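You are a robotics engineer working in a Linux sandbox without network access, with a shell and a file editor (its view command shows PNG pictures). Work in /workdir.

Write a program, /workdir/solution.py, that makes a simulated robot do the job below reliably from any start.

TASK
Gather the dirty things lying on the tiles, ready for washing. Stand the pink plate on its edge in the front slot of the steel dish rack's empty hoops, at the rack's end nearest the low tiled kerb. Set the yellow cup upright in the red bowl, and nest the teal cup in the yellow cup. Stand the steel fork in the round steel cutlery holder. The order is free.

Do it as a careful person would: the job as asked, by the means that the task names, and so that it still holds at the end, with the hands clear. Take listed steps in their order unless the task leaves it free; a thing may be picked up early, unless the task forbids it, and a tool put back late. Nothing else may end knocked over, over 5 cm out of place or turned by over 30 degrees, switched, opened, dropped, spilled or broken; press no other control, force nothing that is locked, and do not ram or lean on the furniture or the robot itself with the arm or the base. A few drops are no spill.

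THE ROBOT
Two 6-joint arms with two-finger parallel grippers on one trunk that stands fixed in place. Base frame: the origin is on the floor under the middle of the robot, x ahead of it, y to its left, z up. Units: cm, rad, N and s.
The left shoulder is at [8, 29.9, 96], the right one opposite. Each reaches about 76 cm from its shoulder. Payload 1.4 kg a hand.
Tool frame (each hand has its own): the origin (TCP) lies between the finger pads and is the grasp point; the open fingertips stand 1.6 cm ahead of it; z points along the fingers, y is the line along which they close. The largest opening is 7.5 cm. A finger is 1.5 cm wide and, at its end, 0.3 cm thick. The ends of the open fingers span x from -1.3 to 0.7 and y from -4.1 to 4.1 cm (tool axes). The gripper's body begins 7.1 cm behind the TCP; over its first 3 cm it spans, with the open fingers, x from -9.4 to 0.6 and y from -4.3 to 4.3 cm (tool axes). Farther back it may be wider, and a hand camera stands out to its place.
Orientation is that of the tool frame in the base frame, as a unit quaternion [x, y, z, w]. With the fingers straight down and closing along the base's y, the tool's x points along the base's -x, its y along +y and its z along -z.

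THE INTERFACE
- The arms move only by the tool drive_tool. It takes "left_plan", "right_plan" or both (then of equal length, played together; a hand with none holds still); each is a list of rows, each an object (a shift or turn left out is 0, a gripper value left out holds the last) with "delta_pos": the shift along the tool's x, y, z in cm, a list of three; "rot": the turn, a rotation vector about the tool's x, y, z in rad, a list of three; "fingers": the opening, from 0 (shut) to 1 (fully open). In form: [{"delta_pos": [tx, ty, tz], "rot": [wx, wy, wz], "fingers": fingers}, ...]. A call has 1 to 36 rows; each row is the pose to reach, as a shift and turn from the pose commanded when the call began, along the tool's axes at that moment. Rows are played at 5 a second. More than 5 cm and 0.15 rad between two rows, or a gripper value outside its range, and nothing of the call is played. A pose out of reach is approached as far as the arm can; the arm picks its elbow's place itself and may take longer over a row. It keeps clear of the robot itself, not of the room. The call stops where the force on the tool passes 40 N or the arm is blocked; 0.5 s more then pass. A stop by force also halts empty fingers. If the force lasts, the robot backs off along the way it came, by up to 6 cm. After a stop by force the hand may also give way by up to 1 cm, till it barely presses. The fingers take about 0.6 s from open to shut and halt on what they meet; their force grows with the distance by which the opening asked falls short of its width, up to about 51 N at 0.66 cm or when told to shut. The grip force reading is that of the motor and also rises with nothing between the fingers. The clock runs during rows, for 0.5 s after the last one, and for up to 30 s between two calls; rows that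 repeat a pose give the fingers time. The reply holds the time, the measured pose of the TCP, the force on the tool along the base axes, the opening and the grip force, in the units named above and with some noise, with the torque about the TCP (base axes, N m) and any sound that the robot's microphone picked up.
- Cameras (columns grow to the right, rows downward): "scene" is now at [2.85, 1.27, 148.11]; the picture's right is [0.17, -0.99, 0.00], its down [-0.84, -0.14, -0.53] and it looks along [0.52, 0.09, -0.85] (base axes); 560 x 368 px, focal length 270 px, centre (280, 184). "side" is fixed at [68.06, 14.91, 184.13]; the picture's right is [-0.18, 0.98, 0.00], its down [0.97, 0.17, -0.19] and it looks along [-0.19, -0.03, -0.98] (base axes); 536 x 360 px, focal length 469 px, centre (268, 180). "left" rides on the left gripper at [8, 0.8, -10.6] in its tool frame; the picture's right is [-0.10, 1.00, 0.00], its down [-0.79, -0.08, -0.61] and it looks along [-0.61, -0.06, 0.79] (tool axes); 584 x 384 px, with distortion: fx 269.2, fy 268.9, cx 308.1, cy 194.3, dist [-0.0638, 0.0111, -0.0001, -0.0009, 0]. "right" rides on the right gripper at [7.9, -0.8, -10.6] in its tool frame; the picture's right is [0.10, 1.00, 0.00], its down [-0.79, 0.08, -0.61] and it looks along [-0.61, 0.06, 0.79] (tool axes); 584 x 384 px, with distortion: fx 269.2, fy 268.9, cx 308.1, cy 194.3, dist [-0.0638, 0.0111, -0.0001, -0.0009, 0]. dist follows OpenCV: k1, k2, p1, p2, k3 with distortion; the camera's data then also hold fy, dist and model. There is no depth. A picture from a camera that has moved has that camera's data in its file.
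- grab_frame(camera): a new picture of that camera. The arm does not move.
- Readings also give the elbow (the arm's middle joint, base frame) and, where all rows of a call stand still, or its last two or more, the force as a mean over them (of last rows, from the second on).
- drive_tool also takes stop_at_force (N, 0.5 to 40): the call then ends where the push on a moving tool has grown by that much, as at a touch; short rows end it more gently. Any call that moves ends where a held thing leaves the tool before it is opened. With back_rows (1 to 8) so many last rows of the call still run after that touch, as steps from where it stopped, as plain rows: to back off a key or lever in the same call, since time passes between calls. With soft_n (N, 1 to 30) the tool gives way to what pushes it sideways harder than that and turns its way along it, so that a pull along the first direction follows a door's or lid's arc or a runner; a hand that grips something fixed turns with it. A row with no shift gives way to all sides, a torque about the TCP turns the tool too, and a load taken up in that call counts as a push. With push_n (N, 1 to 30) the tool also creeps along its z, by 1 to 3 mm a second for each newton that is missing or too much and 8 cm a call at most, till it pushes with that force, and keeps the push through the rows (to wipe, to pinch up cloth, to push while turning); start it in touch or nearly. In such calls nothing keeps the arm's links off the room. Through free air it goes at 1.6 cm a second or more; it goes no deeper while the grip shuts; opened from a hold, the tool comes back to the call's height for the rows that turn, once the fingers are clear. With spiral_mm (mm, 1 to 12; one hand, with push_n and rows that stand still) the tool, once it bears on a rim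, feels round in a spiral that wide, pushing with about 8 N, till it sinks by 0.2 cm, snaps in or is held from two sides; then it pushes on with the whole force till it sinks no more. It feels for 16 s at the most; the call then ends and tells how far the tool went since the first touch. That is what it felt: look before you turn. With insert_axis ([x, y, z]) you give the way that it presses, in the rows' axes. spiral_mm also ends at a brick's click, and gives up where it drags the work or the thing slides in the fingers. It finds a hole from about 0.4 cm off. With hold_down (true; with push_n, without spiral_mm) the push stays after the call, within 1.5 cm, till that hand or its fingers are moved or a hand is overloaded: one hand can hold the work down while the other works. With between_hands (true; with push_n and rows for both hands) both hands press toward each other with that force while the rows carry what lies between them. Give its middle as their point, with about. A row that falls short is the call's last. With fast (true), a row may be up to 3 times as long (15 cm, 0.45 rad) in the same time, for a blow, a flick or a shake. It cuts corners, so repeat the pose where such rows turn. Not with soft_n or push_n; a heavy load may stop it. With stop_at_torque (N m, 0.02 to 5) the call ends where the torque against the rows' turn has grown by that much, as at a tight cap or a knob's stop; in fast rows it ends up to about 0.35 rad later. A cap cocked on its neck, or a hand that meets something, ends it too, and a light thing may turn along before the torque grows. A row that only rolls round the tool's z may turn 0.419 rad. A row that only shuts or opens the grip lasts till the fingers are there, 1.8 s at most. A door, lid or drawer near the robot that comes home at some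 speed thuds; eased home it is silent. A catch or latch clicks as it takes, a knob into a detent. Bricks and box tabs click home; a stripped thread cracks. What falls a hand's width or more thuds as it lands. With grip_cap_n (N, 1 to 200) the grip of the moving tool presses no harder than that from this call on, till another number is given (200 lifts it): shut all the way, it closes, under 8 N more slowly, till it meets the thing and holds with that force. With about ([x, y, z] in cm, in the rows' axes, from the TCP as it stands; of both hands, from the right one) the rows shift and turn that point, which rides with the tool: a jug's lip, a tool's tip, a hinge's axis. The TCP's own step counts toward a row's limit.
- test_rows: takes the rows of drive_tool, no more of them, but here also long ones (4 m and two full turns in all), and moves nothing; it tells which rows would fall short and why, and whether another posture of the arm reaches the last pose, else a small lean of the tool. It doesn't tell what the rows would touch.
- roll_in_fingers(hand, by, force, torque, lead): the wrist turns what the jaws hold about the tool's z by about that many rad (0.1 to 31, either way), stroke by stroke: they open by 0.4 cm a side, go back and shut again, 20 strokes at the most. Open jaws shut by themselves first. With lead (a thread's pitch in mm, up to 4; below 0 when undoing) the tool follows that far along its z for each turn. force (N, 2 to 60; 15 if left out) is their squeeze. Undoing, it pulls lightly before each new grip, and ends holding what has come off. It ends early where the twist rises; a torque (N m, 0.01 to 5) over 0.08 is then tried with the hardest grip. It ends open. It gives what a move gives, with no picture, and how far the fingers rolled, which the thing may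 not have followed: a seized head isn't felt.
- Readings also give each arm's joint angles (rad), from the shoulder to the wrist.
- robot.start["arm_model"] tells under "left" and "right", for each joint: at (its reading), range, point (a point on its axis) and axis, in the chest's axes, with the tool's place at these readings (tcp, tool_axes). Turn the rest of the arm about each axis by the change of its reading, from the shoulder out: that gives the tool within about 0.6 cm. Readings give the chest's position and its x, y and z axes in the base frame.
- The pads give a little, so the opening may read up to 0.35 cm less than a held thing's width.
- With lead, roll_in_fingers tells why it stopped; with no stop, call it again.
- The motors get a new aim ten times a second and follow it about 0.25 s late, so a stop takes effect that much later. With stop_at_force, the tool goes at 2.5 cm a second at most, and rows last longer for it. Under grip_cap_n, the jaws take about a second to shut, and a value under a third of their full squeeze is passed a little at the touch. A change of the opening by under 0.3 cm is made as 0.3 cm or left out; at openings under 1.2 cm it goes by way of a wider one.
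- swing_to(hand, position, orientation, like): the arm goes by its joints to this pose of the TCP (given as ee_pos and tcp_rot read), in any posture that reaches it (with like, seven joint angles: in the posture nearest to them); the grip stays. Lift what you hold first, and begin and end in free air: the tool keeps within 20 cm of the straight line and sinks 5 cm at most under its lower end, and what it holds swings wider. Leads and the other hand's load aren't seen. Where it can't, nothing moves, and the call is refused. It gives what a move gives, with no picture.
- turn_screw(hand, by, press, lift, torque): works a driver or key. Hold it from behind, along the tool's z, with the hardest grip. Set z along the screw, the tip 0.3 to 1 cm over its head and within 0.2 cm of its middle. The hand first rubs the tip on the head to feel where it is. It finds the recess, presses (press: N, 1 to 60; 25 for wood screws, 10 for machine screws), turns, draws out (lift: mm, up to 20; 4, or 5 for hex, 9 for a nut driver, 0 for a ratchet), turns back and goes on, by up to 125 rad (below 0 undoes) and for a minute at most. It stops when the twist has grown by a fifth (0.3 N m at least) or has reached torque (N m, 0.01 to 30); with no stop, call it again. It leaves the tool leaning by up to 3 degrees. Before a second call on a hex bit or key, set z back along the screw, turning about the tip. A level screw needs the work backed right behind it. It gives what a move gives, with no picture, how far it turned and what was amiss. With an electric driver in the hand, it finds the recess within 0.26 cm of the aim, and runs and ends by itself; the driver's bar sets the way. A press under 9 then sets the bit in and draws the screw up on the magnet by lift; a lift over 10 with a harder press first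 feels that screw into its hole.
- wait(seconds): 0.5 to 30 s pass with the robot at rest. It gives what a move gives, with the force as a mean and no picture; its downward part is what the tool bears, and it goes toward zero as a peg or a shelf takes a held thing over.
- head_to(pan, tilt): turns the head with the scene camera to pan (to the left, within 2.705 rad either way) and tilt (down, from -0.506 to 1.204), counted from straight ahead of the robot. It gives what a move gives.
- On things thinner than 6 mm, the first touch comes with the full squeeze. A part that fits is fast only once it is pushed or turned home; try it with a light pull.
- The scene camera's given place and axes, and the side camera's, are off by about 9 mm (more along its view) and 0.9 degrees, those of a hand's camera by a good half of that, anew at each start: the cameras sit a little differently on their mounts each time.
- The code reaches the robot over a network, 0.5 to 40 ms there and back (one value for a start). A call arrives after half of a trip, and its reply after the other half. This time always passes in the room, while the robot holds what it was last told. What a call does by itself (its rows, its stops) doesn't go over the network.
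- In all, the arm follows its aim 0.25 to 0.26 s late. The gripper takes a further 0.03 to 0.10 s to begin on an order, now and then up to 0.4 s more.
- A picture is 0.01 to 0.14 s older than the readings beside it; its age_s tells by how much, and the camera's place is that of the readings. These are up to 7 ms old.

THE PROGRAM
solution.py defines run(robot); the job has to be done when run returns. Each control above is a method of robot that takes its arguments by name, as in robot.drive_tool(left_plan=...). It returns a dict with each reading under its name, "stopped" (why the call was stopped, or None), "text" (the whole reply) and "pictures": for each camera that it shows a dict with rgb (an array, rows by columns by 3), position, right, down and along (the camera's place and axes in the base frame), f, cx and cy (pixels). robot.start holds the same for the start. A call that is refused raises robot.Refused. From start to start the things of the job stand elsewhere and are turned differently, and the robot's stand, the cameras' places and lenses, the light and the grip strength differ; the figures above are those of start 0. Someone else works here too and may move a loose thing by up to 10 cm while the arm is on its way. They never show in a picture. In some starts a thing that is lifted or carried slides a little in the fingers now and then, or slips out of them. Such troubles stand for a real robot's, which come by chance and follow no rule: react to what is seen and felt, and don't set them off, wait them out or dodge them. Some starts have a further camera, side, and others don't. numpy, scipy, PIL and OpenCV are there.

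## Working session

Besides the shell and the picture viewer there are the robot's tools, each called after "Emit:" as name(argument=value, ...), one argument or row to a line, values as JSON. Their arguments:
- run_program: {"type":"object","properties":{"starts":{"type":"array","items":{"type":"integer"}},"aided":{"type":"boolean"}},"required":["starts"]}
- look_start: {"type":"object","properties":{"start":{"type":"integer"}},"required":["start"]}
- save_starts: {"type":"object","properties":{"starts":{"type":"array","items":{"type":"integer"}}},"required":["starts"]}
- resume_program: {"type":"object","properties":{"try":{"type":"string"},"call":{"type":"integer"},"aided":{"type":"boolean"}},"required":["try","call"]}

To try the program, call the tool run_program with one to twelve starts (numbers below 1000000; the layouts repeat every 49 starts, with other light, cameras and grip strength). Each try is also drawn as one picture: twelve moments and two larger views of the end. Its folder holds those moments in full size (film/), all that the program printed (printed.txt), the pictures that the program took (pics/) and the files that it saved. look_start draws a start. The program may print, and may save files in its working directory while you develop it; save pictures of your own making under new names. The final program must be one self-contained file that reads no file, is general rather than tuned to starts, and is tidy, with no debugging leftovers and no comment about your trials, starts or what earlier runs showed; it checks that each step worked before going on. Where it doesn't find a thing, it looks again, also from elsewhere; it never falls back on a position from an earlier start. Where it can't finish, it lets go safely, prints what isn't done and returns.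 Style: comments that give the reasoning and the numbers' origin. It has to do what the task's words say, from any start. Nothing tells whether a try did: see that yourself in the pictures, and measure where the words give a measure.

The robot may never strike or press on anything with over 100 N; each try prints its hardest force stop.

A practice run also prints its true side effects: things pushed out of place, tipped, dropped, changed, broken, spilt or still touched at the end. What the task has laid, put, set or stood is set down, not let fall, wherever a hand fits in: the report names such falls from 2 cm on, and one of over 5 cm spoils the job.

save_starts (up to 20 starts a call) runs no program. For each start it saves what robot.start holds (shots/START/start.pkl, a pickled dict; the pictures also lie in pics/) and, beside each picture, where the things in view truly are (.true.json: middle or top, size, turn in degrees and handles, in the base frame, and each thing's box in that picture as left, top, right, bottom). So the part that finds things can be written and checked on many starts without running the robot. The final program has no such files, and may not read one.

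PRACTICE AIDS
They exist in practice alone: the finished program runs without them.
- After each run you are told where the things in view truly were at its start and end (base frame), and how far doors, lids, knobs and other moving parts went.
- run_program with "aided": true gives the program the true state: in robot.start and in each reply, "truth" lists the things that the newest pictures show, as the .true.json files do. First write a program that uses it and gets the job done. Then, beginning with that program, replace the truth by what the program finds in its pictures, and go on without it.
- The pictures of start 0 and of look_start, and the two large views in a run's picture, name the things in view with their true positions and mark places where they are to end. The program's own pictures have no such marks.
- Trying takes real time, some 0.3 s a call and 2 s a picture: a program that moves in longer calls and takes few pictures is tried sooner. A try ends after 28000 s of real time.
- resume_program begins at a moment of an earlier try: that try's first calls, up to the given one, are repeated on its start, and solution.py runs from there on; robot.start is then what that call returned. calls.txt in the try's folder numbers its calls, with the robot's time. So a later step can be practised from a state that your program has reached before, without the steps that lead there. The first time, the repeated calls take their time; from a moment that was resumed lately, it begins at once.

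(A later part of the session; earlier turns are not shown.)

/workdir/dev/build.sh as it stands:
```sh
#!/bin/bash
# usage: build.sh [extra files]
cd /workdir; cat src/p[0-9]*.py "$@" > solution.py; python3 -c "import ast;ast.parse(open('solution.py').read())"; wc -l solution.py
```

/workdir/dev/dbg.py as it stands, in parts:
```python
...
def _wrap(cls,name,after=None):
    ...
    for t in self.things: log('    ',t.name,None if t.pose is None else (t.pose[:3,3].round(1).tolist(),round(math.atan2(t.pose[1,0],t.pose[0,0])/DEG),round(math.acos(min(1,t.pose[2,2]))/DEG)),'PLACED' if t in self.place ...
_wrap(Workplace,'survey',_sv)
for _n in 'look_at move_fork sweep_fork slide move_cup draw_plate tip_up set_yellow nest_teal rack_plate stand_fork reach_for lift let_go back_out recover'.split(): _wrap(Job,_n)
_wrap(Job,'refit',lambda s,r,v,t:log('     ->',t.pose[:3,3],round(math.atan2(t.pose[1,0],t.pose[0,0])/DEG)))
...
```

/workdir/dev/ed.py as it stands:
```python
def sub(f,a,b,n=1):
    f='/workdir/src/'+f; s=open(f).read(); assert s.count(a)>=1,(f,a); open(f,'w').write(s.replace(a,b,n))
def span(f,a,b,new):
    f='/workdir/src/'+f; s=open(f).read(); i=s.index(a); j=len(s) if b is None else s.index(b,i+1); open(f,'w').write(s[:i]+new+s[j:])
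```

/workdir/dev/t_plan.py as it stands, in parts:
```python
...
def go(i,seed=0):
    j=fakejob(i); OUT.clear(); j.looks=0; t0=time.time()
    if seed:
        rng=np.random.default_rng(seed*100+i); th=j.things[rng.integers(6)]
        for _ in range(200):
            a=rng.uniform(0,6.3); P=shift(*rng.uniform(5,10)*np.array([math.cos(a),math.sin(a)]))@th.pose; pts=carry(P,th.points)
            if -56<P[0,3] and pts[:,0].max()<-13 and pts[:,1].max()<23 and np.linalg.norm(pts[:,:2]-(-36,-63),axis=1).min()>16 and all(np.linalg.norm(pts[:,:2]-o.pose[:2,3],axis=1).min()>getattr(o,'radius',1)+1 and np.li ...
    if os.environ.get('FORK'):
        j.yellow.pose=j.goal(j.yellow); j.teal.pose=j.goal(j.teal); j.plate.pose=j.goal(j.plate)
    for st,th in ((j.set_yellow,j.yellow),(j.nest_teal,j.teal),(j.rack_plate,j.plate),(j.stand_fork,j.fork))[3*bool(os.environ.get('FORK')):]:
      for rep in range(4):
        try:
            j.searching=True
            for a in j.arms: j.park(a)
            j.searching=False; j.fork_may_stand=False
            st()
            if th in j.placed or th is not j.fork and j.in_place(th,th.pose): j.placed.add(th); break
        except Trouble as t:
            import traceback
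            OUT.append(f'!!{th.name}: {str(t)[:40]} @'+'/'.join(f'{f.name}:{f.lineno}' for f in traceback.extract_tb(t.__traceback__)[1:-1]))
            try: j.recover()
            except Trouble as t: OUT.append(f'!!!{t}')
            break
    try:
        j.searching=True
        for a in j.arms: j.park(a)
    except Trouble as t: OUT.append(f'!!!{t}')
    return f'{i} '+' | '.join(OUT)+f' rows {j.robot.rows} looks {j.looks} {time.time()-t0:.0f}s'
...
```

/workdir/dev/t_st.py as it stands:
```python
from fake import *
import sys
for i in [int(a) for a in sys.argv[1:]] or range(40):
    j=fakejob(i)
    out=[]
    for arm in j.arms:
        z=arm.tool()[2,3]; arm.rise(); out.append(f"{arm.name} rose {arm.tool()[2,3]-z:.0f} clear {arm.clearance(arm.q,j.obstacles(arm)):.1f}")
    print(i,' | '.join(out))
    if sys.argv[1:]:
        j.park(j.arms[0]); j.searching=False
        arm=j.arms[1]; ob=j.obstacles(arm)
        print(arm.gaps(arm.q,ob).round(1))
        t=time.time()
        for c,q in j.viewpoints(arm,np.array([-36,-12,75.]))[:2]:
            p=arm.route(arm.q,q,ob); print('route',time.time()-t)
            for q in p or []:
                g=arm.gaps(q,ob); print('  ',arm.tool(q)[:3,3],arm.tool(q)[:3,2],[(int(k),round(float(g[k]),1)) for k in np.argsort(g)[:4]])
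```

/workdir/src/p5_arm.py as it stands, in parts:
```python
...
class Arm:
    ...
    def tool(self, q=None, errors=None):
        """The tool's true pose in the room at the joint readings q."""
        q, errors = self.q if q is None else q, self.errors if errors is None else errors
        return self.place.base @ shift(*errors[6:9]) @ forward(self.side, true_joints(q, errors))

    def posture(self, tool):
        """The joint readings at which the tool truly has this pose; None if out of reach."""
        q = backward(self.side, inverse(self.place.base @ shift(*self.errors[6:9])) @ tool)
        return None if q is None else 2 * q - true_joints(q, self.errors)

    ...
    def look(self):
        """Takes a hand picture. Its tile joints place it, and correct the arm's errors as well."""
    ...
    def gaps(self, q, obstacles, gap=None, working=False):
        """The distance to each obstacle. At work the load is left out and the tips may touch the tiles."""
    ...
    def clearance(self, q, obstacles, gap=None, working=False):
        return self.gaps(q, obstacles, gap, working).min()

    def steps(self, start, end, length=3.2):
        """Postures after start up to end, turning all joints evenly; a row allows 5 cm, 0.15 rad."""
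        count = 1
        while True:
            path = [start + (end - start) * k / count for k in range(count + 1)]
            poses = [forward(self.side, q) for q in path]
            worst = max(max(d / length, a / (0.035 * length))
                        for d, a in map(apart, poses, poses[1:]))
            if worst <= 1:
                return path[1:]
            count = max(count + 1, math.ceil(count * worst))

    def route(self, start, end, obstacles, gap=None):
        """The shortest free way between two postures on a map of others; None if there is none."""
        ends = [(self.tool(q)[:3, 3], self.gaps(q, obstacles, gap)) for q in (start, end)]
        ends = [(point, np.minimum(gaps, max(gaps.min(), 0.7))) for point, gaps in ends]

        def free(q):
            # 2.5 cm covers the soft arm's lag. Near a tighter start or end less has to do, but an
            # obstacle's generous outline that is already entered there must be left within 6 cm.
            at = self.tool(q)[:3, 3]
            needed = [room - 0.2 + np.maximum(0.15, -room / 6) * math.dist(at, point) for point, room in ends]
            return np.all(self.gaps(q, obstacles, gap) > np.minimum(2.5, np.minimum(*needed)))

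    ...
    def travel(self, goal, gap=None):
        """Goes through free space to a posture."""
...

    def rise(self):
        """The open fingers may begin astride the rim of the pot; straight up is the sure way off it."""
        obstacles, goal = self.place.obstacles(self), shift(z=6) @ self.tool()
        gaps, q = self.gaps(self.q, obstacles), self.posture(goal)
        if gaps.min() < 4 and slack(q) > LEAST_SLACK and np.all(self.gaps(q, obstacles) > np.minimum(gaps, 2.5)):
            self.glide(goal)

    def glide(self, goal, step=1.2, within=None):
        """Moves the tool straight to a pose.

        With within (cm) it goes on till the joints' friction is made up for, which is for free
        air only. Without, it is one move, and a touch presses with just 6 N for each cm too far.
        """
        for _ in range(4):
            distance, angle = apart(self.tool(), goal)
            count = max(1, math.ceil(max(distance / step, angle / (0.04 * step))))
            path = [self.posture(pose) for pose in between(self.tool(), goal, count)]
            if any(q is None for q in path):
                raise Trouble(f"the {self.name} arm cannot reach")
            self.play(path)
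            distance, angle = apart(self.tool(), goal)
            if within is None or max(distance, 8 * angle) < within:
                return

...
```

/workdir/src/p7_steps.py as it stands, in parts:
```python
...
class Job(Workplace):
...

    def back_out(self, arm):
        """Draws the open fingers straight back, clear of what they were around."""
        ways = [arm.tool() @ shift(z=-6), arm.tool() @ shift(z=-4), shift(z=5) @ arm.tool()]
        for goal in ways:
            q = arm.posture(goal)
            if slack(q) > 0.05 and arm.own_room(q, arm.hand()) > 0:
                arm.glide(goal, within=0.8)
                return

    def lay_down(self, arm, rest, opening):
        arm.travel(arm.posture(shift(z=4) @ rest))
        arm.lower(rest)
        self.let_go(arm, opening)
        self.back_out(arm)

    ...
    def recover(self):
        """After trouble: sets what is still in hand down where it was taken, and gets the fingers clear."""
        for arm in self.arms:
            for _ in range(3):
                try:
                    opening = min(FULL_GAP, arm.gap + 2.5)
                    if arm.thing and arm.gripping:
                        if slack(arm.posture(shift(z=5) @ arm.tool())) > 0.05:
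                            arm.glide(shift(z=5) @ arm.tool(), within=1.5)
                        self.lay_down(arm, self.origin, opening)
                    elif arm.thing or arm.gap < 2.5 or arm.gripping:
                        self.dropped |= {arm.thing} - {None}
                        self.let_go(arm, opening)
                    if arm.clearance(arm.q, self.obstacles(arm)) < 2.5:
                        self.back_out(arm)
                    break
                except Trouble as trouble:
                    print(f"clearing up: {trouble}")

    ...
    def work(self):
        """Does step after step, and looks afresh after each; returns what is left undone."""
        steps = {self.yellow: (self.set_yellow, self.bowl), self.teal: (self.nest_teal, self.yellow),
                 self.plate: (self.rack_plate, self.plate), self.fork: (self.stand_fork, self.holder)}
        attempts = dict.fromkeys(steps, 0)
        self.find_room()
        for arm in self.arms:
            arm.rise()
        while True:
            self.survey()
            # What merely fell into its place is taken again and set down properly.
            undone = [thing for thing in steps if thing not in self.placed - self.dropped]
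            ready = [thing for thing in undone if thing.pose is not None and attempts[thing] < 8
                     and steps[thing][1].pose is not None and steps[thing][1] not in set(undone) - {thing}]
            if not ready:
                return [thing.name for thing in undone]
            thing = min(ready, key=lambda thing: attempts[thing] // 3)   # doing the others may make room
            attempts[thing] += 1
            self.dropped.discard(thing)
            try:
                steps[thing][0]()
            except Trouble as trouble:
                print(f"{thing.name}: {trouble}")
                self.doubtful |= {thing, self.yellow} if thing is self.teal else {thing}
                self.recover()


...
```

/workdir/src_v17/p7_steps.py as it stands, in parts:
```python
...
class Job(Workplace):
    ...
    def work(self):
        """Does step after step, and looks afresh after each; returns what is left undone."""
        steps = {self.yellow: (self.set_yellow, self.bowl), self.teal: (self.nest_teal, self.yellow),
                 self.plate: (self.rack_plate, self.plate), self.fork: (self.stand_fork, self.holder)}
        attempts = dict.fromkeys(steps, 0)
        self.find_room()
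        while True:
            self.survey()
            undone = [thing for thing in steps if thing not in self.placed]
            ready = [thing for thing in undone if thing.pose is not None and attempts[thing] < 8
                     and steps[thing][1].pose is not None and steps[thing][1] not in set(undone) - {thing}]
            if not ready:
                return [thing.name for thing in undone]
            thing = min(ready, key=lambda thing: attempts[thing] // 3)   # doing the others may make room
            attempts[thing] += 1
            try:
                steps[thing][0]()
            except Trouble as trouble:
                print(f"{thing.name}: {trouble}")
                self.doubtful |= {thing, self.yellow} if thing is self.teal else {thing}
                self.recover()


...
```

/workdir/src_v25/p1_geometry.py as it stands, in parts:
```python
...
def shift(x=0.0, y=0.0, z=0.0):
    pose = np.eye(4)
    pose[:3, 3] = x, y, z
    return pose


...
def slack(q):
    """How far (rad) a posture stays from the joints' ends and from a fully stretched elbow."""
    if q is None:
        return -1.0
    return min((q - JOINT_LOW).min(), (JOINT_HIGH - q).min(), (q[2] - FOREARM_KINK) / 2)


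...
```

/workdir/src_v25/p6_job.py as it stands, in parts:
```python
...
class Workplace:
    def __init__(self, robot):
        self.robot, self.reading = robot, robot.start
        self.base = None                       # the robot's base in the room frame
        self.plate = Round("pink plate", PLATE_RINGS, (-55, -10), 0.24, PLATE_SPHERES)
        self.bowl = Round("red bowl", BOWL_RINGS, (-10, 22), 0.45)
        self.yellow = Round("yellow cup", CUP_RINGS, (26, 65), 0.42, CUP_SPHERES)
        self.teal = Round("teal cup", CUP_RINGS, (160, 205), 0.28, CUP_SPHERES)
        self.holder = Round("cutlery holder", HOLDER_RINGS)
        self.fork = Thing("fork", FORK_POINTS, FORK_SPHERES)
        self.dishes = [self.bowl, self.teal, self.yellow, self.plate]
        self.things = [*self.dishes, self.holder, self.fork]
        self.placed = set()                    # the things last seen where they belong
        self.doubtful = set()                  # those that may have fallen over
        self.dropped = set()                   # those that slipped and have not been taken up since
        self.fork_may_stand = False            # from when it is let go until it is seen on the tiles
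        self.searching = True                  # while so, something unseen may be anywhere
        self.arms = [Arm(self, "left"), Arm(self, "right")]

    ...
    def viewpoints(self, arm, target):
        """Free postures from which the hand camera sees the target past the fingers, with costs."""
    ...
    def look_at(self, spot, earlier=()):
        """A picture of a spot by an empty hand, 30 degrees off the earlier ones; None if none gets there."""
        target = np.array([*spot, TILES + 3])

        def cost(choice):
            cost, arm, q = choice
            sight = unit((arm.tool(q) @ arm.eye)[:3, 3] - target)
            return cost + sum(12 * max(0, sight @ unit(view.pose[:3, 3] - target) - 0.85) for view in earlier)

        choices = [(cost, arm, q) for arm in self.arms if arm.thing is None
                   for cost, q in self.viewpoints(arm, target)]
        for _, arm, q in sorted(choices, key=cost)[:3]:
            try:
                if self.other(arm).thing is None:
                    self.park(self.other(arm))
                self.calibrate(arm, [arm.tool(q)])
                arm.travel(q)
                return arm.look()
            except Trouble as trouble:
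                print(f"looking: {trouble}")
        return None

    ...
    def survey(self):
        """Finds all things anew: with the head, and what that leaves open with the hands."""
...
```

```bash
cd /workdir/dev && python3 - <<'E'
from ed import *
span('p5_arm.py','            # 2.5 cm covers the soft arm','            return np.all(self.gaps(q','''            # 2.5 cm covers the soft arm's lag. Near a tighter start or end less has to do, but an
            # obstacle's generous outline that is already entered there must be left more steeply.
            at = self.tool(q)[:3, 3]
            needed = [room - 0.2 + np.where(room < -1, 0.3, 0.15) * math.dist(at, point) for point, room in ends]
''')
E
sed -i 's/^    j=fakejob(i); OUT.clear(); j.looks=0; t0=time.time()$/    j=fakejob(i); OUT.clear(); j.looks=0; t0=time.time(); [a.rise() for a in j.arms]/' t_plan.py
OMP_NUM_THREADS=1 timeout 300 python3 t_st.py 16 | head -8;  OMP_NUM_THREADS=1 timeout 540 python3 t_plan.py 0
```

```text
16 left rose 0 clear 6.7 | right rose 0 clear -3.3
[11.9 76.8 18.   0.5  5.5 -3.3 -0.1 90.3 33.4 68.5 42.3 73.  71.6 69.3 35.  68.2 12.3  0.1  2.  58.8 44.  52.8 65.1 37.7 38.8 11.8  9.5]
route 0.86147141456604
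   [-55.85 -67.89  89.33] [ 0.01 -0.01 -1.  ] [(5, -1.9), (17, 0.5), (6, 0.6), (3, 2.4)]
   [-57.4  -66.22  89.91] [ 0.01 -0.01 -1.  ] [(5, -1.0), (6, 1.7), (17, 1.9), (3, 4.0)]
   [-59.05 -64.7   90.33] [ 0.01 -0.01 -1.  ] [(5, -0.1), (6, 3.3), (17, 3.4), (26, 5.3)]
   [-60.79 -63.36  90.57] [ 0.01 -0.01 -1.  ] [(5, 1.4), (26, 4.1), (17, 4.9), (6, 5.1)]
   [-58.88 -62.58  90.9 ] [ 0.03 -0.01 -1.  ] [(5, 0.4), (17, 3.8), (26, 4.9), (6, 5.3)]
0 yell l 2.2 | teal l 1.2 | slide l 3.7 | rack_plate l 2.0 l35 s20 | move_fork r 5.9 x0 f-1 t27 s21 | stand_fork l 4.9 x-2 f+1 t20 s-0 rows 768 looks 13 9s
1 yell r 2.0 | teal l 1.2 | rack_plate l 2.0 l35 s0 | stand_fork r 2.8 x-1 f+1 t10 s0 rows 609 looks 16 6s
2 yell r 1.6 | teal r 1.1 | rack_plate r 2.3 l40 s0 | stand_fork r 2.7 x-2 f+1 t20 s0 rows 415 looks 10 4s
3 yell l 1.6 | teal l 1.1 | rack_plate l 2.2 l35 s10 | stand_fork r 2.5 x0 f+1 t30 s0 rows 581 looks 19 6s
4 yell r 1.5 | teal r 1.1 | rack_plate l 4.3 l45 s20 | stand_fork r 2.8 x-2 f+1 t10 s0 rows 544 looks 15 6s
5 yell l 2.1 | teal l 1.1 | rack_plate l 2.6 l35 s20 | stand_fork l 3.2 x-2 f+1 t10 s0 rows 614 looks 16 4s
6 yell r 1.8 | teal l 1.1 | rack_plate r 4.4 l40 s-40 | stand_fork r 2.8 x-2 f+1 t10 s0 rows 563 looks 13 5s
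7 yell r 1.6 | teal r 1.2 | slide l 4.7 | rack_plate l 2.6 l35 s40 | move_fork l 4.7 x1 f+1 t-30 s0 | stand_fork r 3.3 x1 f+1 t30 s-0 rows 783 looks 17 11s
8 yell l 2.1 | teal l 1.1 | rack_plate l 2.7 l40 s0 | stand_fork r 3.1 x-2 f+1 t10 s0 rows 560 looks 15 6s
9 yell l 2.0 | teal l 1.2 | slide l 4.4 | rack_plate l 2.3 l35 s10 | stand_fork r 3.3 x-2 f+1 t10 s0 rows 651 looks 14 6s
10 yell l 2.0 | teal l 1.2 | slide l 3.9 | rack_plate l 2.1 l35 s20 | move_fork l 5.3 x0 f-1 t15 s0 | stand_fork l 4.6 x-2 f+1 t10 s0 rows 733 looks 12 7s
11 yell l 1.6 | teal l 1.1 | slide l 3.7 | rack_plate l 1.8 l35 s0 | stand_fork r 3.5 x-2 f+1 t10 s0 rows 612 looks 14 7s
12 yell l 1.9 | teal l 1.1 | slide l 4.0 | rack_plate l 2.1 l35 s10 | move_fork r 6.6 x2 f+1 t-30 s0 | stand_fork l 4.0 x-1 f+1 t20 s0 rows 754 looks 14 8s
13 move_cup l 3.6 | yell l 1.9 | teal r 1.4 | slide l 4.2 | rack_plate l 2.1 l35 s30 | stand_fork r 3.4 x-2 f+1 t20 s0 rows 805 looks 15 8s
14 yell l 1.6 | teal l 1.1 | slide l 3.8 | rack_plate l 2.2 l35 s10 | stand_fork l 3.4 x-2 f+1 t10 s0 rows 666 looks 13 7s
15 yell l 2.1 | teal l 1.1 | rack_plate l 1.8 l35 s0 | move_fork r 4.8 x0 f+1 t-27 s-21 | stand_fork r 3.4 x0 f+1 t30 s-0 rows 657 looks 14 8s
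16 yell l 1.5 | teal l 1.1 | slide l 4.4 | rack_plate l 1.7 l35 s0 | stand_fork l 2.7 x-2 f+1 t20 s0 rows 540 looks 11 5s
17 yell l 1.7 | teal l 1.2 | slide l 3.8 | rack_plate l 2.0 l35 s20 | move_fork r 6.6 x0 f-1 t27 s-21 | stand_fork l 6.5 x-2 f+1 t10 s-0 rows 787 looks 13 9s
18 yell l 1.6 | teal l 1.2 | slide l 3.6 | rack_plate l 1.8 l35 s10 | move_fork l 5.3 x1 f+1 t-30 s0 | stand_fork l 4.7 x-1 f+1 t10 s-0 rows 661 looks 10 8s
19 yell l 2.0 | teal l 1.1 | rack_plate l 2.2 l35 s20 | stand_fork r 2.8 x-2 f+1 t10 s0 rows 600 looks 15 7s
20 yell l 2.7 | teal l 1.2 | rack_plate l 2.5 l35 s30 | stand_fork r 2.6 x0 f+1 t30 s0 rows 621 looks 18 5s
21 yell l 1.8 | teal l 1.1 | rack_plate l 3.4 l35 s0 | stand_fork l 3.9 x-4 f+1 t0 s0 rows 510 looks 8 4s
22 yell l 1.8 | teal l 1.1 | rack_plate l 2.2 l35 s10 | stand_fork r 2.8 x-1 f+1 t10 s0 rows 537 looks 18 6s
23 yell l 1.9 | teal l 1.1 | rack_plate l 1.7 l35 s0 | stand_fork l 2.9 x-1 f+1 t10 s0 rows 618 looks 12 6s
24 yell l 1.7 | teal l 1.1 | rack_plate l 3.3 l40 s0 | stand_fork r 2.8 x-2 f+1 t10 s0 rows 580 looks 14 5s
25 yell l 1.7 | teal l 1.1 | rack_plate l 2.8 l40 s10 | stand_fork l 2.9 x-2 f+1 t10 s0 rows 558 looks 12 4s
26 yell r 2.4 | teal l 1.2 | slide l 4.2 | rack_plate l 2.3 l35 s20 | stand_fork r 3.7 x-2 f+1 t20 s0 rows 671 looks 16 8s
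27 yell r 2.0 | teal r 1.2 | slide l 4.4 | rack_plate l 2.4 l35 s40 | stand_fork r 2.4 x-1 f+1 t20 s0 rows 699 looks 17 7s
28 yell l 2.1 | teal l 1.1 | slide l 4.0 | rack_plate l 2.4 l40 s0 | stand_fork r 2.7 x0 f+1 t30 s0 rows 593 looks 17 7s
29 yell l 1.8 | move_cup l 2.7 | teal l 1.2 | slide l 3.8 | rack_plate l 2.0 l35 s20 | stand_fork r 3.3 x-2 f+1 t20 s0 rows 777 looks 14 13s
30 yell l 1.8 | teal l 1.1 | rack_plate l 2.0 l35 s10 | stand_fork r 2.8 x-2 f+1 t10 s0 rows 592 looks 18 6s
31 yell r 1.7 | teal r 1.1 | rack_plate r 2.3 l40 s0 | stand_fork r 2.4 x-1 f+1 t20 s0 rows 478 looks 11 5s
32 yell l 2.1 | teal l 1.1 | slide l 4.4 | rack_plate l 2.2 l40 s0 | stand_fork r 2.4 x-1 f+1 t20 s0 rows 596 looks 13 5s
33 yell l 2.0 | teal l 1.1 | slide l 4.2 | rack_plate l 2.4 l40 s0 | stand_fork r 2.5 x0 f+1 t30 s0 rows 657 looks 15 6s
34 yell r 1.5 | teal r 1.1 | rack_plate r 1.7 l35 s0 | move_fork r 6.8 x1 f-1 t-15 s-0 | stand_fork r 3.2 x1 f+1 t30 s0 rows 556 looks 16 8s
35 yell l 1.8 | teal l 1.1 | slide l 4.0 | rack_plate l 2.1 l35 s10 | stand_fork r 2.8 x-2 f+1 t10 s0 rows 647 looks 18 9s
36 yell r 1.7 | teal l 1.2 | rack_plate r 2.8 l40 s-30 | move_fork r 5.6 x0 f-1 t0 s25 | stand_fork r 3.8 x0 f+1 t30 s-0 rows 606 looks 15 9s
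37 yell l 1.9 | teal r 1.9 | slide l 4.0 | rack_plate l 2.0 l35 s20 | stand_fork r 3.3 x-1 f+1 t20 s0 rows 623 looks 12 6s
38 yell l 1.8 | teal l 1.1 | slide l 4.2 | rack_plate l 1.9 l35 s0 | stand_fork r 3.0 x-2 f+1 t20 s0 rows 613 looks 13 6s
39 yell r 1.7 | teal l 1.2 | rack_plate l 2.3 l35 s10 | slide r 5.0 | move_fork r 4.9 x-2 f-1 t-15 s0 | stand_fork r 3.3 x0 f+1 t30 s-0 rows 695 looks 17 10s
```

```bash
cd /workdir/dev && python3 - <<'E'
from ed import *
sub('p5_arm.py','max(gaps.min(), 0.7)','max(gaps[gaps > 0].min(), 0.7)')
E
cat t_move.py; (OMP_NUM_THREADS=1 timeout 560 python3 t_move.py yellow 0:120 | tail -15)
```

```text
"""planner coverage with one thing moved: t_move.py KIND N | KIND n1 n2 ..."""
from t_plan import *
import traceback,builtins
def moved(kind,n):
    j=fakejob(n%40); rng=np.random.default_rng(n+7); th=getattr(j,kind)
    for _ in range(500):
        a=rng.uniform(0,6.3); P=shift(*rng.uniform(5,10)*np.array([math.cos(a),math.sin(a)]))@th.pose; pts=carry(P,th.points)
        def far(o): return np.linalg.norm(pts[:,None,:2]-carry(o.pose,o.points)[:,:2],axis=2).min()>.8 and np.linalg.norm(P[:2,3]-o.pose[:2,3])>6
        sp=np.column_stack([pts,np.zeros(len(pts))])
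        if -57<pts[:,0].min() and box_gaps(sp,FIXED_BOXES[1:]).min()>.3 and np.linalg.norm(pts[:,:2]-(-36,-63),axis=1).min()>16 and all(far(o) for o in j.things if o is not th): th.pose=P; break
    return j,th
def go3(kind,n):
    j,th=moved(kind,n); OUT.clear(); j.looks=0; t0=time.time(); head=f'{n} [{th.pose[:2,3].round()}] '
    def survey():
        j.searching=True
        for a in j.arms: j.park(a)
        for t in j.dishes:
            if j.in_place(t,t.pose): j.placed.add(t)
            else: t.pose=settled(t,t.pose)
        j.fork_may_stand=j.fork in j.placed; j.searching=False
        if th in j.placed and not os.environ.get('WHOLE'): raise StopIteration
    j.survey=survey; j.find_room=lambda:None
    lib.print=lambda s:OUT.append('!'+s[:4]+':'+s.split(': ')[1][:22]) if '!'+s[:4]+':'+s.split(': ')[1][:22] not in OUT[-1:] else None
    try: un=j.work()
    except StopIteration: un=[]
    return not un,head+' | '.join(OUT)+f' {time.time()-t0:.0f}s'
if __name__=='__main__':
    from multiprocessing import Pool
    L=range(*map(int,sys.argv[2].split(':'))) if ':' in sys.argv[2] else map(int,sys.argv[2:])
    with Pool(2) as p: R=p.starmap(go3,[(sys.argv[1],n) for n in L],1)
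    print(sys.argv[1],sum(r[0] for r in R),'of',len(R),'without trouble',sum(r[0] and '!' not in r[1] for r in R))
    for ok,s in R:
        if not ok or os.environ.get('ALL'): print(s)
yellow 120 of 120 without trouble 120
```

```bash
cd /workdir/dev && export OMP_NUM_THREADS=1; (timeout 1500 python3 t_move.py teal 0:80 | tail -8;  timeout 1500 python3 t_move.py plate 0:80 | tail -8; timeout 2000 python3 t_move.py fork 0:120 | tail -12; timeout 1500 python3 t_fland.py 0:50 | tail -8) 2>&1 | cut -c1-330
```

```text
Still running in the background as job /tmp/bash_jobs.1000/3eb741d8235a (pid 6562).
```

```bash
cat /tmp/bash_jobs.1000/3eb741d8235a/stdout
```

```text
teal 80 of 80 without trouble 80
plate 80 of 80 without trouble 80
fork 120 of 120 without trouble 120
False rest 0 yaw 35 holder [-30. -30.] 24 [[-31. -24.]] !fork:no arm can take the fo 18s
49 of 50 without trouble 49 slides 4
```

```bash
cd /workdir/dev && cat e_drop.py c_cups.py resume.py; cat t_fland.py
```

```text
_travel=Arm.travel; _dropped=set()
def _travel2(self,goal,gap=None):
    th=self.thing
    if th is not None and th.name in DROP and th.name not in _dropped:
        _dropped.add(th.name)
        path=self.route(self.q,goal,self.place.obstacles(self),self.gap)
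        rng=np.random.default_rng(int(abs(self.place.robot.start['left_ee_pos'][0]*1000+self.place.robot.start['head pan, tilt'][0]*1e5))+len(_dropped)+SEED)
        f=rng.uniform(*FRAC); n=max(2,int(round(f*len(path))))
        log('  DROPPING',th.name,n,'of',len(path),'from',carry(self.tool(path[n-1])@self.held,th.middle))
        self.play(path[:n]); self.fingers(self.gap+1.0)
        self.place.robot.wait(seconds=1.5); tlog(self.place,th.name)
        raise Trouble('dropped on purpose')
    _travel(self,goal,gap)
Arm.travel=_travel2
_wrap(Job,'move_cup'); _wrap(Job,'check_fork')
def _skip(name,attr):
    def f(self): self.skipped=getattr(self,'skipped',set())|{attr}; raise _Done
    setattr(Job,name,f)
class _Done(BaseException): pass
_run3=run
def run(robot):
    try: _run3(robot)
    except _Done: pass
DROP={'yellow cup','teal cup'}; FRAC=(0.15,1.0); SEED=0
_skip('rack_plate','plate')


# ---- resuming ----
_run_dbg=run
class _Res:
    def __init__(s,r):
        s.r=r; s.start=dict(r.wait(seconds=0.5)); s.start['pictures']={c:r.grab_frame(camera=c)['pictures'][c] for c in('scene','left','right')}
    def __getattr__(s,n): return getattr(s.r,n)
def run(robot): _run_dbg(_Res(robot))
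"""fork fallen anywhere"""
from t_move import *
import t_move
def moved(kind,n):
    j=fakejob(n%40); rng=np.random.default_rng(n+11); th=j.fork
    j.yellow.pose=j.goal(j.yellow); j.teal.pose=j.goal(j.teal); j.plate.pose=j.goal(j.plate); r=rng.choice(4,p=(.4,.3,.15,.15))
    j.searching=False
    while True:
        c=th.pose[:2,3]+(j.holder.pose-th.pose)[:2,3]*rng.uniform(0,1)+rng.normal(size=2)*8
        P=shift(*c,75)@turn(2,rng.uniform(0,6.3))@FORK_RESTS[r]
        if j.room_around(th,P).min()>-1: th.pose=P; th.name='fork'; j.r=r; return j,th
t_move.moved=moved
def go4(n):
    ok,s=go3('fork',n); j,th=moved('',n); return ok,f'rest {j.r} yaw {math.atan2(th.pose[1,0],th.pose[0,0])/DEG:.0f} holder {j.holder.pose[:2,3].round()} '+s
if __name__=='__main__':
    from multiprocessing import Pool
    L=range(*map(int,sys.argv[1].split(':'))) if ':' in sys.argv[1] else map(int,sys.argv[1:])
    R=[]
    with Pool(2) as p:
        for r in p.imap_unordered(go4,L,1):
            R.append(r)
            if not r[0] or r[1].count('slide')>1 or os.environ.get('ALL'): print(r[0],r[1][:260],flush=True)
    print(sum(r[0] for r in R),'of',len(R),'without trouble',sum(r[0] and '!' not in r[1] for r in R),'slides',sum('slide' in r[1] for r in R))
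```

```bash
cd /workdir && cat > dev/c_seat.py <<'E'
DROP={'yellow cup','teal cup'}; FRAC=(1.0,1.0); SEED=0
def _f(self):
    arm=self.arms[1]; q=self.viewpoints(arm,np.array([-36,-12,75.]))[0][1]; arm.travel(q); arm.look(); self.survey(); raise _Done
Job.rack_plate=_f
E
dev/build.sh dev/dbg.py dev/e_drop.py dev/c_seat.py
```

```text
2106 solution.py
```

Emit:
run_program(
  starts=[16,28,14,70],
  aided=true,
)

```text
start 16: the program ran to its end; ended at 171 s after 94 calls; force stops 0; side effects: tap lever was changed; dirty cup was dropped, not set down; yellow cup was let fall 9 cm into its place; picture: runs/027_start16/film.png
truly, at the start (base frame, cm): pink plate middle [51.0, 40.8, 76.7], turned -100.0 degrees; left front plate slot top [78.7, 35.5, 84.5], turned -86.0 degrees; yellow cup middle [55.1, 20.6, 79.0], turned -86.0 degrees; dirty bowl top [28.4, 34.3, 76.0], turned 7.0 degrees; teal cup middle [33.8, 15.1, 79.0], turned 102.0 degrees; dirty cup top [55.1, 20.6, 75.6], turned -86.0 degrees; fork middle [24.5, 13.0, 76.1], turned 83.0 degrees; spoon holder top [49.9, 8.2, 75.4], turned -86.0 degrees; big wash pot middle [47.3, -29.7, 81.3], turned -99.0 degrees; red bowl middle [28.4, 34.3, 78.2], turned 7.0 degrees; steel wok turner middle [55.8, -25.3, 85.1], turned -154.0 degrees; blue tap lever middle [38.6, -41.2, 120.2], turned to 0.0 degrees (shut 0.0, open 90.0); steel spoon holder middle [49.9, 8.2, 80.8], turned -86.0 degrees
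truly, at the end (base frame, cm): pink plate middle [51.0, 40.8, 76.7], turned -100.0 degrees; left front plate slot top [78.7, 35.5, 84.5], turned -86.0 degrees; yellow cup middle [28.8, 34.7, 80.0], turned 73.0 degrees; teal cup middle [28.8, 34.7, 84.9], turned 132.0 degrees; fork middle [24.5, 13.0, 76.1], turned 83.0 degrees; spoon holder top [49.9, 8.2, 75.4], turned -86.0 degrees; blue tap lever middle [38.7, -41.7, 120.2], turned to 12.2 degrees (shut 0.0, open 90.0); red bowl middle [28.4, 34.3, 78.2], turned 7.0 degrees; big wash pot middle [47.3, -29.7, 81.3], turned -99.0 degrees; steel wok turner middle [55.8, -25.3, 85.1], turned -154.0 degrees; steel spoon holder middle [49.9, 8.2, 80.8], turned -86.0 degrees
truly, parts that move: blue tap lever turns from 0 (shut) to 90 (open) degrees: 0 at the start, 0 to 12.2 on the way, 12.2 at the end
yellow cup: dropped on purpose
teal cup: dropped on purpose
clearing up: the right arm was stopped: stopped in row 6 (right hand): the arm was blocked (forearm on something outside); the commanded pose is now the measured one
looking: the right arm was stopped: stopped in row 5 (right hand): the arm was blocked; the commanded pose is now the measured one

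start 28: the program ran to its end; ended at 173 s after 99 calls; force stops 0; side effects: dirty cup was dropped, not set down; yellow cup was let fall 8 cm into its place; picture: runs/027_start28/film.png
truly, at the start (base frame, cm): pink plate middle [54.7, 26.1, 76.7], turned 164.0 degrees; left front plate slot top [82.3, 18.2, 84.5], turned -93.0 degrees; yellow cup middle [57.1, 6.2, 79.0], turned -93.0 degrees; dirty bowl top [31.1, 23.8, 76.0], turned 177.0 degrees; teal cup middle [45.2, 7.8, 79.0], turned -93.0 degrees; dirty cup top [57.1, 6.2, 75.6], turned -93.0 degrees; fork middle [33.2, -5.1, 76.1], turned 102.0 degrees; spoon holder top [52.1, -4.3, 75.4], turned 2.0 degrees; steel wok turner middle [52.4, -39.4, 85.1], turned -160.0 degrees; big wash pot middle [43.4, -42.8, 81.3], turned -106.0 degrees; steel spoon holder middle [52.1, -4.3, 80.8], turned 2.0 degrees; blue scouring sponge middle [64.9, -12.1, 75.9]; red bowl middle [31.1, 23.8, 78.2], turned 177.0 degrees; old pipe offcut middle [74.6, -54.1, 74.8], turned -93.0 degrees
truly, at the end (base frame, cm): pink plate middle [54.7, 26.1, 76.7], turned 164.0 degrees; left front plate slot top [82.3, 18.2, 84.5], turned -93.0 degrees; yellow cup middle [31.5, 23.6, 80.0], turned 114.0 degrees; teal cup middle [31.5, 23.6, 84.5], turned 11.0 degrees; dirty cup top [31.5, 23.6, 76.6], turned 114.0 degrees; fork middle [33.2, -5.1, 76.1], turned 102.0 degrees; spoon holder top [52.1, -4.3, 75.4], turned 2.0 degrees; big wash pot middle [43.4, -42.8, 81.3], turned -106.0 degrees; steel wok turner middle [52.4, -39.4, 85.1], turned -160.0 degrees; red bowl middle [31.2, 23.7, 78.2], turned 177.0 degrees; steel spoon holder middle [52.1, -4.3, 80.8], turned 2.0 degrees
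yellow cup: dropped on purpose
teal cup: dropped on purpose

start 14: the program ran to its end; ended at 180 s after 95 calls; force stops 0; side effects: dirty cup was dropped, not set down; yellow cup was let fall 7 cm into its place; picture: runs/027_start14/film.png
truly, at the start (base frame, cm): pink plate middle [52.8, 25.3, 76.7], turned -97.0 degrees; left front plate slot top [79.4, 19.2, 84.5], turned -90.0 degrees; yellow cup middle [50.4, 7.8, 79.0], turned 97.0 degrees; dirty bowl top [27.8, 23.9, 76.0], turned 91.0 degrees; teal cup middle [41.0, 8.1, 79.0], turned 89.0 degrees; dirty cup top [50.4, 7.8, 75.6], turned 97.0 degrees; fork middle [31.8, -13.1, 76.1], turned 33.0 degrees; spoon holder top [48.6, -5.3, 75.4], turned -16.0 degrees; steel wok turner middle [52.2, -39.7, 85.1], turned -158.0 degrees; big wash pot middle [43.4, -43.5, 81.3], turned -103.0 degrees; red bowl middle [27.8, 23.9, 78.2], turned 91.0 degrees; steel spoon holder middle [48.6, -5.3, 80.8], turned -16.0 degrees; blue scouring sponge middle [63.4, -11.9, 75.9]; old pipe offcut middle [75.0, -53.4, 74.8], turned -90.0 degrees
truly, at the end (base frame, cm): pink plate middle [52.8, 25.3, 76.7], turned -97.0 degrees; left front plate slot top [79.4, 19.2, 84.5], turned -90.0 degrees; yellow cup middle [30.0, 23.5, 80.0], turned 16.0 degrees; dirty bowl top [27.9, 23.9, 76.0], turned 91.0 degrees; teal cup middle [30.0, 23.5, 84.5], turned 119.0 degrees; fork middle [31.8, -13.1, 76.1], turned 33.0 degrees; spoon holder top [48.6, -5.3, 75.4], turned -16.0 degrees; red bowl middle [27.9, 23.9, 78.2], turned 91.0 degrees; big wash pot middle [43.4, -43.5, 81.3], turned -103.0 degrees; white soap tub middle [43.1, -72.9, 107.6], turned 18.0 degrees; steel wok turner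 middle [52.2, -39.7, 85.1], turned -158.0 degrees
yellow cup: dropped on purpose
teal cup: dropped on purpose

start 70: the program ran to its end; ended at 235 s after 115 calls; force stops 0; side effects: dirty cup was dropped, not set down; yellow cup was let fall 8 cm into its place; picture: runs/027_start70/film.png
truly, at the start (base frame, cm): pink plate middle [56.6, 32.1, 76.7], turned 176.0 degrees; left front plate slot top [81.8, 24.8, 84.5], turned -88.0 degrees; yellow cup middle [57.7, 10.7, 79.0], turned -88.0 degrees; dirty bowl top [29.8, 31.8, 76.0], turned -2.0 degrees; teal cup middle [43.4, 12.5, 79.0], turned -107.0 degrees; dirty cup top [57.7, 10.7, 75.6], turned -88.0 degrees; fork middle [31.2, -10.1, 76.1], turned 53.0 degrees; spoon holder top [52.6, -4.5, 75.4], turned 115.0 degrees; big wash pot middle [48.1, -39.3, 81.3], turned -101.0 degrees; steel wok turner middle [56.9, -35.2, 85.1], turned -156.0 degrees; steel spoon holder middle [52.6, -4.5, 80.8], turned 115.0 degrees; red bowl middle [29.8, 31.8, 78.2], turned -2.0 degrees; blue scouring sponge middle [67.0, -6.9, 75.9]; blue tap lever middle [39.0, -50.5, 120.2], turned to 0.0 degrees (shut 0.0, open 90.0); white soap tub middle [48.9, -68.7, 107.6], turned 20.0 degrees
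truly, at the end (base frame, cm): pink plate middle [56.6, 32.1, 76.7], turned 176.0 degrees; left front plate slot top [81.8, 24.8, 84.5], turned -88.0 degrees; yellow cup middle [28.7, 31.2, 80.0], turned -93.0 degrees; dirty bowl top [29.9, 31.7, 76.0], turned -2.0 degrees; teal cup middle [28.7, 31.2, 84.5], turned -119.0 degrees; fork middle [31.2, -10.1, 76.1], turned 53.0 degrees; spoon holder top [52.6, -4.5, 75.4], turned 115.0 degrees; red bowl middle [29.9, 31.7, 78.2], turned -2.0 degrees; white soap tub middle [48.9, -68.7, 107.6], turned 20.0 degrees; big wash pot middle [48.1, -39.3, 81.3], turned -101.0 degrees
truly, parts that move: blue tap lever turns from 0 (shut) to 90 (open) degrees: 0 at the start, 0 to 0 on the way, 0 at the end
yellow cup: dropped on purpose
teal cup: the teal cup is not where it was
teal cup: dropped on purpose
```

```bash
cd /workdir && awk '/DROPPING/{f=1} f{print}' runs/027_start28/log.txt | grep -v "^  look\|red bowl (\|pink plate (\|holder (\|fork (" | head -90 | cut -c1-170
```

```text
  DROPPING yellow cup 12 of 12 from [-51.56   2.93  88.52]
   t=36.1 left 12 rows at [-48.26   4.51  92.19] err [ 0.27 -0.16  0.49] 1.6 deg F [ 5.2 -0.3  0.3] gap 0.51 26.1 slack 0.73  
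   t=37.3 fingers 1.51 -> 1.51 0.1 [-48.28   4.51  92.19] F [ 2.8 -1.3  0.7]  
      TRUE yellow cup [-50.43   0.25  80.  ] tilt 0 yaw -156 [76.0, 84.0]   IN HAND est-true [-0.79  2.5   8.93] est tilt 2
!set_yellow: dropped on purpose
PRINT yellow cup: dropped on purpose
>recover
>let_go left 
   t=40.4 fingers 4.01 -> 4.0 0.0 [-48.34   4.48  92.2 ] F [ 2.7 -0.4 -0.2]  
>back_out left
   t=42.0 left 5 rows at [-50.27   7.12  97.03] err [-0.26  0.04 -0.31] 0.9 deg F [ 0.3 -1.1 -2.7] gap 4.0 0.1 slack 0.45  
>survey
   t=46.7 left 21 rows at [-71.68  28.33 101.95] err [ 0.2   0.03 -0.12] 1.3 deg F [-1.2 -5.2 -4.4] gap 4.0 0.0 slack 0.09  
  overview 6
>look_at  
   t=50.0 right 12 rows at [-41.18 -19.26  94.88] err [ 0.08 -0.09  0.9 ] 0.8 deg F [-6.8 -6.5 -2.7] gap 7.5 0.0 slack 0.30  
   t=52.4 right 7 rows at [-50.54 -11.89  95.27] err [ 0.25 -0.01 -0.81] 0.9 deg F [ 0.3  0.4 -0.6] gap 7.5 0.1 slack 0.50  
   t=55.0 right 10 rows at [-53.03  -8.95  93.75] err [ 0.1  -0.27 -0.06] 0.9 deg F [ 0.6 -0.7 -0.3] gap 7.5 0.0 slack 0.57  
   t=60.5 right 19 rows at [-51.9  -50.85 102.26] err [0.59 0.27 0.  ] 1.4 deg F [3.9 1.1 0.8] gap 7.5 0.1 slack 0.10  
     teal cup ([-36.7, -12.4, 75.0], -16, 0) 
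     yellow cup ([-50.5, 1.8, 77.2], 2, 4) PLACED
>set_yellow
>reach_for left yellow cup 
   t=64.1 left 12 rows at [-52.63   4.62  89.65] err [ 0.24  0.55 -0.28] 0.8 deg F [ 1.7 -1.9 -0.6] gap 4.0 0.1 slack 0.76  
>refit  yellow cup
     -> [-50.38   2.1   76.66] -1
   t=65.2 left 3 rows at [-52.39   4.49  87.55] err [ 0.12 -0.14  0.43] 0.9 deg F [2.7 0.7 2.6] gap 4.0 0.0 slack 0.68  
   t=66.0 left 1 rows at [-52.41   4.45  87.16] err [ 0.1  -0.18  0.04] 0.4 deg F [-0.1 -1.4  1.6] gap 4.0 0.1 slack 0.67  
   t=67.1 left 3 rows at [-52.48   4.92  83.9 ] err [-0.11  0.13 -0.03] 0.1 deg F [-0.8 -1.1  1.6] gap 4.0 0.1 slack 0.59  
   t=69.9 fingers 0 -> 0.42 26.0 [-52.48   4.96  83.9 ] F [-1.5 -0.1  2.4]  
>lift left yellow cup 
   t=71.5 left 5 rows at [-52.79   4.9   88.1 ] err [-0.31 -0.05 -0.79] 1.5 deg F [ 1.1  0.5 -2.8] gap 0.42 25.9 slack 0.71  
   t=75.0 left 15 rows at [-48.35   4.74  92.22] err [0.03 0.13 0.52] 1.4 deg F [-4.8  0.1 -1.4] gap 0.42 25.6 slack 0.62  
>look_in_hand left
      TRUE yellow cup [-51.18   1.2   88.2 ] tilt 3 yaw 113 [84.0, 92.5]   IN HAND est-true [-0.12  1.78  0.77] est tilt 1
     held [ 2.99 -3.19  6.9 ] [-0.42 -0.03 -0.91] [-0.8  -0.46  0.38]
>refit  red bowl
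     -> [-51.39   3.12  75.21] 1
   t=76.8 left 6 rows at [-48.15   4.84  85.62] err [ 0.3  -0.    0.49] 0.4 deg F [-0.6 -0.1  2.2] gap 0.42 25.5 slack 0.86  
   t=77.5 left 1 rows at [-48.44   4.81  84.99] err [ 0.   -0.02 -0.13] 0.3 deg F [-0.6 -1.4  1.9] gap 0.42 26.0 slack 0.84  
   t=78.7 left 3 rows at [-48.37   4.82  83.83] err [ 0.07 -0.02  0.5 ] 0.1 deg F [2.4 0.3 5.6] gap 0.42 25.6 slack 0.82  
>let_go left 
   t=79.8 fingers 2.5 -> 2.51 0.0 [-48.31   4.85  83.55] F [ 1.7 -1.3  1.4]  
>back_out left
   t=81.5 left 5 rows at [-49.81   7.06  88.18] err [-0.47 -0.1  -0.81] 1.2 deg F [ 3.9 -1.5 -0.8] gap 2.51 0.1 slack 0.70  
   t=82.2 left 1 rows at [-49.55   7.08  88.7 ] err [-0.21 -0.08 -0.28] 0.6 deg F [ 1.1  0.  -1.9] gap 2.51 0.0 slack 0.69  
>survey
   t=87.2 left 22 rows at [-71.81  28.36 101.95] err [-0.02  0.05 -0.15] 1.4 deg F [ 0.5 -1.  -2.1] gap 2.51 0.0 slack 0.09  
      TRUE yellow cup [-51.38   1.09  80.  ] tilt 0 yaw 110 [76.0, 84.0] 
  overview 12
     teal cup ([-36.7, -12.4, 75.0], -18, 0) 
     yellow cup ([-51.0, 3.1, 76.0], 1, 0) PLACED
>nest_teal
>reach_for left teal cup 
   t=93.5 left 25 rows at [-39.82 -12.42  87.76] err [0.33 0.69 0.07] 1.5 deg F [-1.4  0.9 -0.1] gap 4.0 0.1 slack 0.63  
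>refit  teal cup
     -> [-36.73 -11.89  75.56] -16
   t=94.6 left 2 rows at [-39.71 -12.85  86.23] err [ 0.42 -0.13  0.26] 1.0 deg F [ 4.1 -1.1  1.1] gap 4.0 0.0 slack 0.65  
   t=95.3 left 1 rows at [-40.04 -12.82  85.93] err [ 0.09 -0.1  -0.04] 0.2 deg F [ 2.8 -0.8  1.1] gap 4.0 0.1 slack 0.66  
   t=96.4 left 3 rows at [-40.31 -12.64  82.69] err [-0.17  0.08 -0.07] 0.2 deg F [-1.   0.7  2.5] gap 4.0 0.1 slack 0.70  
   t=99.5 fingers 0 -> 0.44 25.7 [-40.51 -12.62  82.46] F [-0.7  1.3  1.9]  
>lift left teal cup 
   t=101.0 left 5 rows at [-40.81 -12.37  86.29] err [-0.3   0.25 -1.17] 1.7 deg F [-0.2  0.1 -2.4] gap 0.45 26.1 slack 0.65  
  DROPPING teal cup 8 of 8 from [-50.99   3.09  91.07]
   t=103.3 left 8 rows at [-53.22   0.21  94.95] err [ 0.24 -0.4   0.7 ] 1.6 deg F [ 3.4 -0.6  2.5] gap 0.45 25.8 slack 0.60  
   t=104.5 fingers 1.45 -> 1.46 0.0 [-53.21   0.27  94.99] F [ 3.2 -1.4  1.2]  
      TRUE teal cup [-51.7    1.58  86.4 ] tilt 33 yaw -52 [80.4, 92.4]   IN HAND est-true [1.07 1.1  5.45] est tilt 1
!nest_teal: dropped on purpose
PRINT teal cup: dropped on purpose
>recover
>let_go left 
   t=107.6 fingers 3.96 -> 3.95 0.1 [-53.34   0.3   94.87] F [ 2.  -1.4  1.2]  
>back_out left
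   t=109.2 left 5 rows at [-54.98   1.95 100.09] err [-0.09  0.12 -0.37] 0.9 deg F [-1.4 -2.  -2.5] gap 3.95 0.1 slack 0.36  
>survey
   t=113.5 left 19 rows at [-71.55  28.12 102.21] err [ 0.26 -0.2   0.11] 1.0 deg F [-0.3 -2.7 -3.5] gap 3.95 0.0 slack 0.08  
      TRUE yellow cup [-50.98   1.22  80.  ] tilt 0 yaw 118 [76.0, 84.0] 
  overview 14
>look_at  
   t=117.6 left 17 rows at [-56.29  12.63  97.06] err [ 0.06  0.54 -0.13] 1.3 deg F [1.3 2.6 1.9] gap 3.95 0.1 slack 0.35  
>look_at  
   t=124.3 left 17 rows at [-71.37  28.25 101.91] err [ 0.37 -0.13 -0.2 ] 1.4 deg F [ 0.2 -1.6 -1.2] gap 3.95 0.0 slack 0.09  
   t=126.7 right 9 rows at [-48.38 -27.68  96.77] err [-0.1  -0.29  0.7 ] 0.9 deg F [ 0.4 -1.4  1.9] gap 7.5 0.0 slack 0.85  
   t=128.7 right 7 rows at [-55.6   -9.22  93.31] err [-0.22 -0.19 -0.62] 0.4 deg F [-3.1 -8.7 -2.7] gap 7.5 0.1 slack 0.64  
   t=135.0 right 19 rows at [-52.39 -50.46 102.32] err [0.31 0.56 0.25] 0.8 deg F [2.4 1.2 1.2] gap 7.5 0.2 slack 0.08  
     teal cup ([-49.7, 2.4, 83.6], 0, 34) 
     yellow cup ([-51.1, 2.7, 76.9], -8, 2) PLACED
<survey cpu 5s
>nest_teal
>reach_for left teal cup 
```

```bash
cd /workdir/dev && grep -n "dropped" ../src/*.py && python3 - <<'E'
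from ed import *
sub('p6_job.py','''        self.dropped = set()                   # those that slipped and have not been taken up since
''','')
sub('p7_steps.py','''                        self.dropped |= {arm.thing} - {None}
''','')
sub('p7_steps.py','''            # What merely fell into its place is taken again and set down properly.
''','')
sub('p7_steps.py','self.placed - self.dropped]','self.placed]')
sub('p7_steps.py','''            self.dropped.discard(thing)
''','')
span('p5_arm.py','    def rise(self):','    def glide','')
sub('p5_arm.py','''    def steps(self''','''    def may_glide(self, goal, obstacles, margin):
        """Whether a pose close by is in reach and, within the margin, no nearer to any obstacle."""
        q = self.posture(goal)
        return slack(q) > 0.05 and np.all(self.gaps(q, obstacles) > np.minimum(self.gaps(self.q, obstacles), margin))

    def steps(self''')
s=open('/workdir/src/p5_arm.py').read()
s+='''
    def rise(self):
        """The open fingers may begin astride the pot's rim; straight up is the sure way off it."""
        obstacles, goal = self.place.obstacles(self), shift(z=6) @ self.tool()
        if self.clearance(self.q, obstacles) < 4:
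            self.boxed_in = not self.may_glide(goal, obstacles, 2.5)
            if not self.boxed_in:
                self.glide(goal)

    def back_out(self):
        """Draws the open fingers straight back, clear of what they were around."""
        obstacles = self.place.obstacles(self, ignore=self.place.things)
        for goal in self.tool() @ shift(z=-6), self.tool() @ shift(z=-4), shift(z=5) @ self.tool():
            if self.may_glide(goal, obstacles, 0):
                self.glide(goal, within=0.8)
                return
'''
open('/workdir/src/p5_arm.py','w').write(s)
span('p7_steps.py','    def back_out(self, arm):','    def lay_down','')
sub('p7_steps.py','self.back_out(arm)','arm.back_out()',99)
sub('p6_job.py','''            return cost + sum(12 *''','''            return cost + sum(12 *''')
sub('p6_job.py','choices = [(cost, arm, q) for arm in self.arms','choices = [(cost + 10 * arm.boxed_in, arm, q) for arm in self.arms')
s=open('dbg.py').read().replace(' let_go back_out recover',' let_go recover').replace("_wrap(Workplace,'survey',_sv)","_wrap(Workplace,'survey',_sv); _wrap(Arm,'back_out')"); open('dbg.py','w').write(s)
E
cat > c_exit.py <<'E'
class _Done(BaseException): pass
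def _f(self):
    arm=self.arms[1]; self.recover(); q=self.viewpoints(arm,np.array([-36,-12,75.]))[0][1]; arm.travel(q); arm.look(); self.survey(); arm.travel(q); raise _Done
Job.set_yellow=_f
_run3=run
def run(robot):
    try: _run3(robot)
    except _Done: pass
E
cd ..; dev/build.sh dev/dbg.py dev/c_exit.py
```

```text
../src/p6_job.py:40:        self.dropped = set()                   # those that slipped and have not been taken up since
../src/p7_steps.py:254:                        self.dropped |= {arm.thing} - {None}
../src/p7_steps.py:597:            undone = [thing for thing in steps if thing not in self.placed - self.dropped]
../src/p7_steps.py:604:            self.dropped.discard(thing)
2087 solution.py
```

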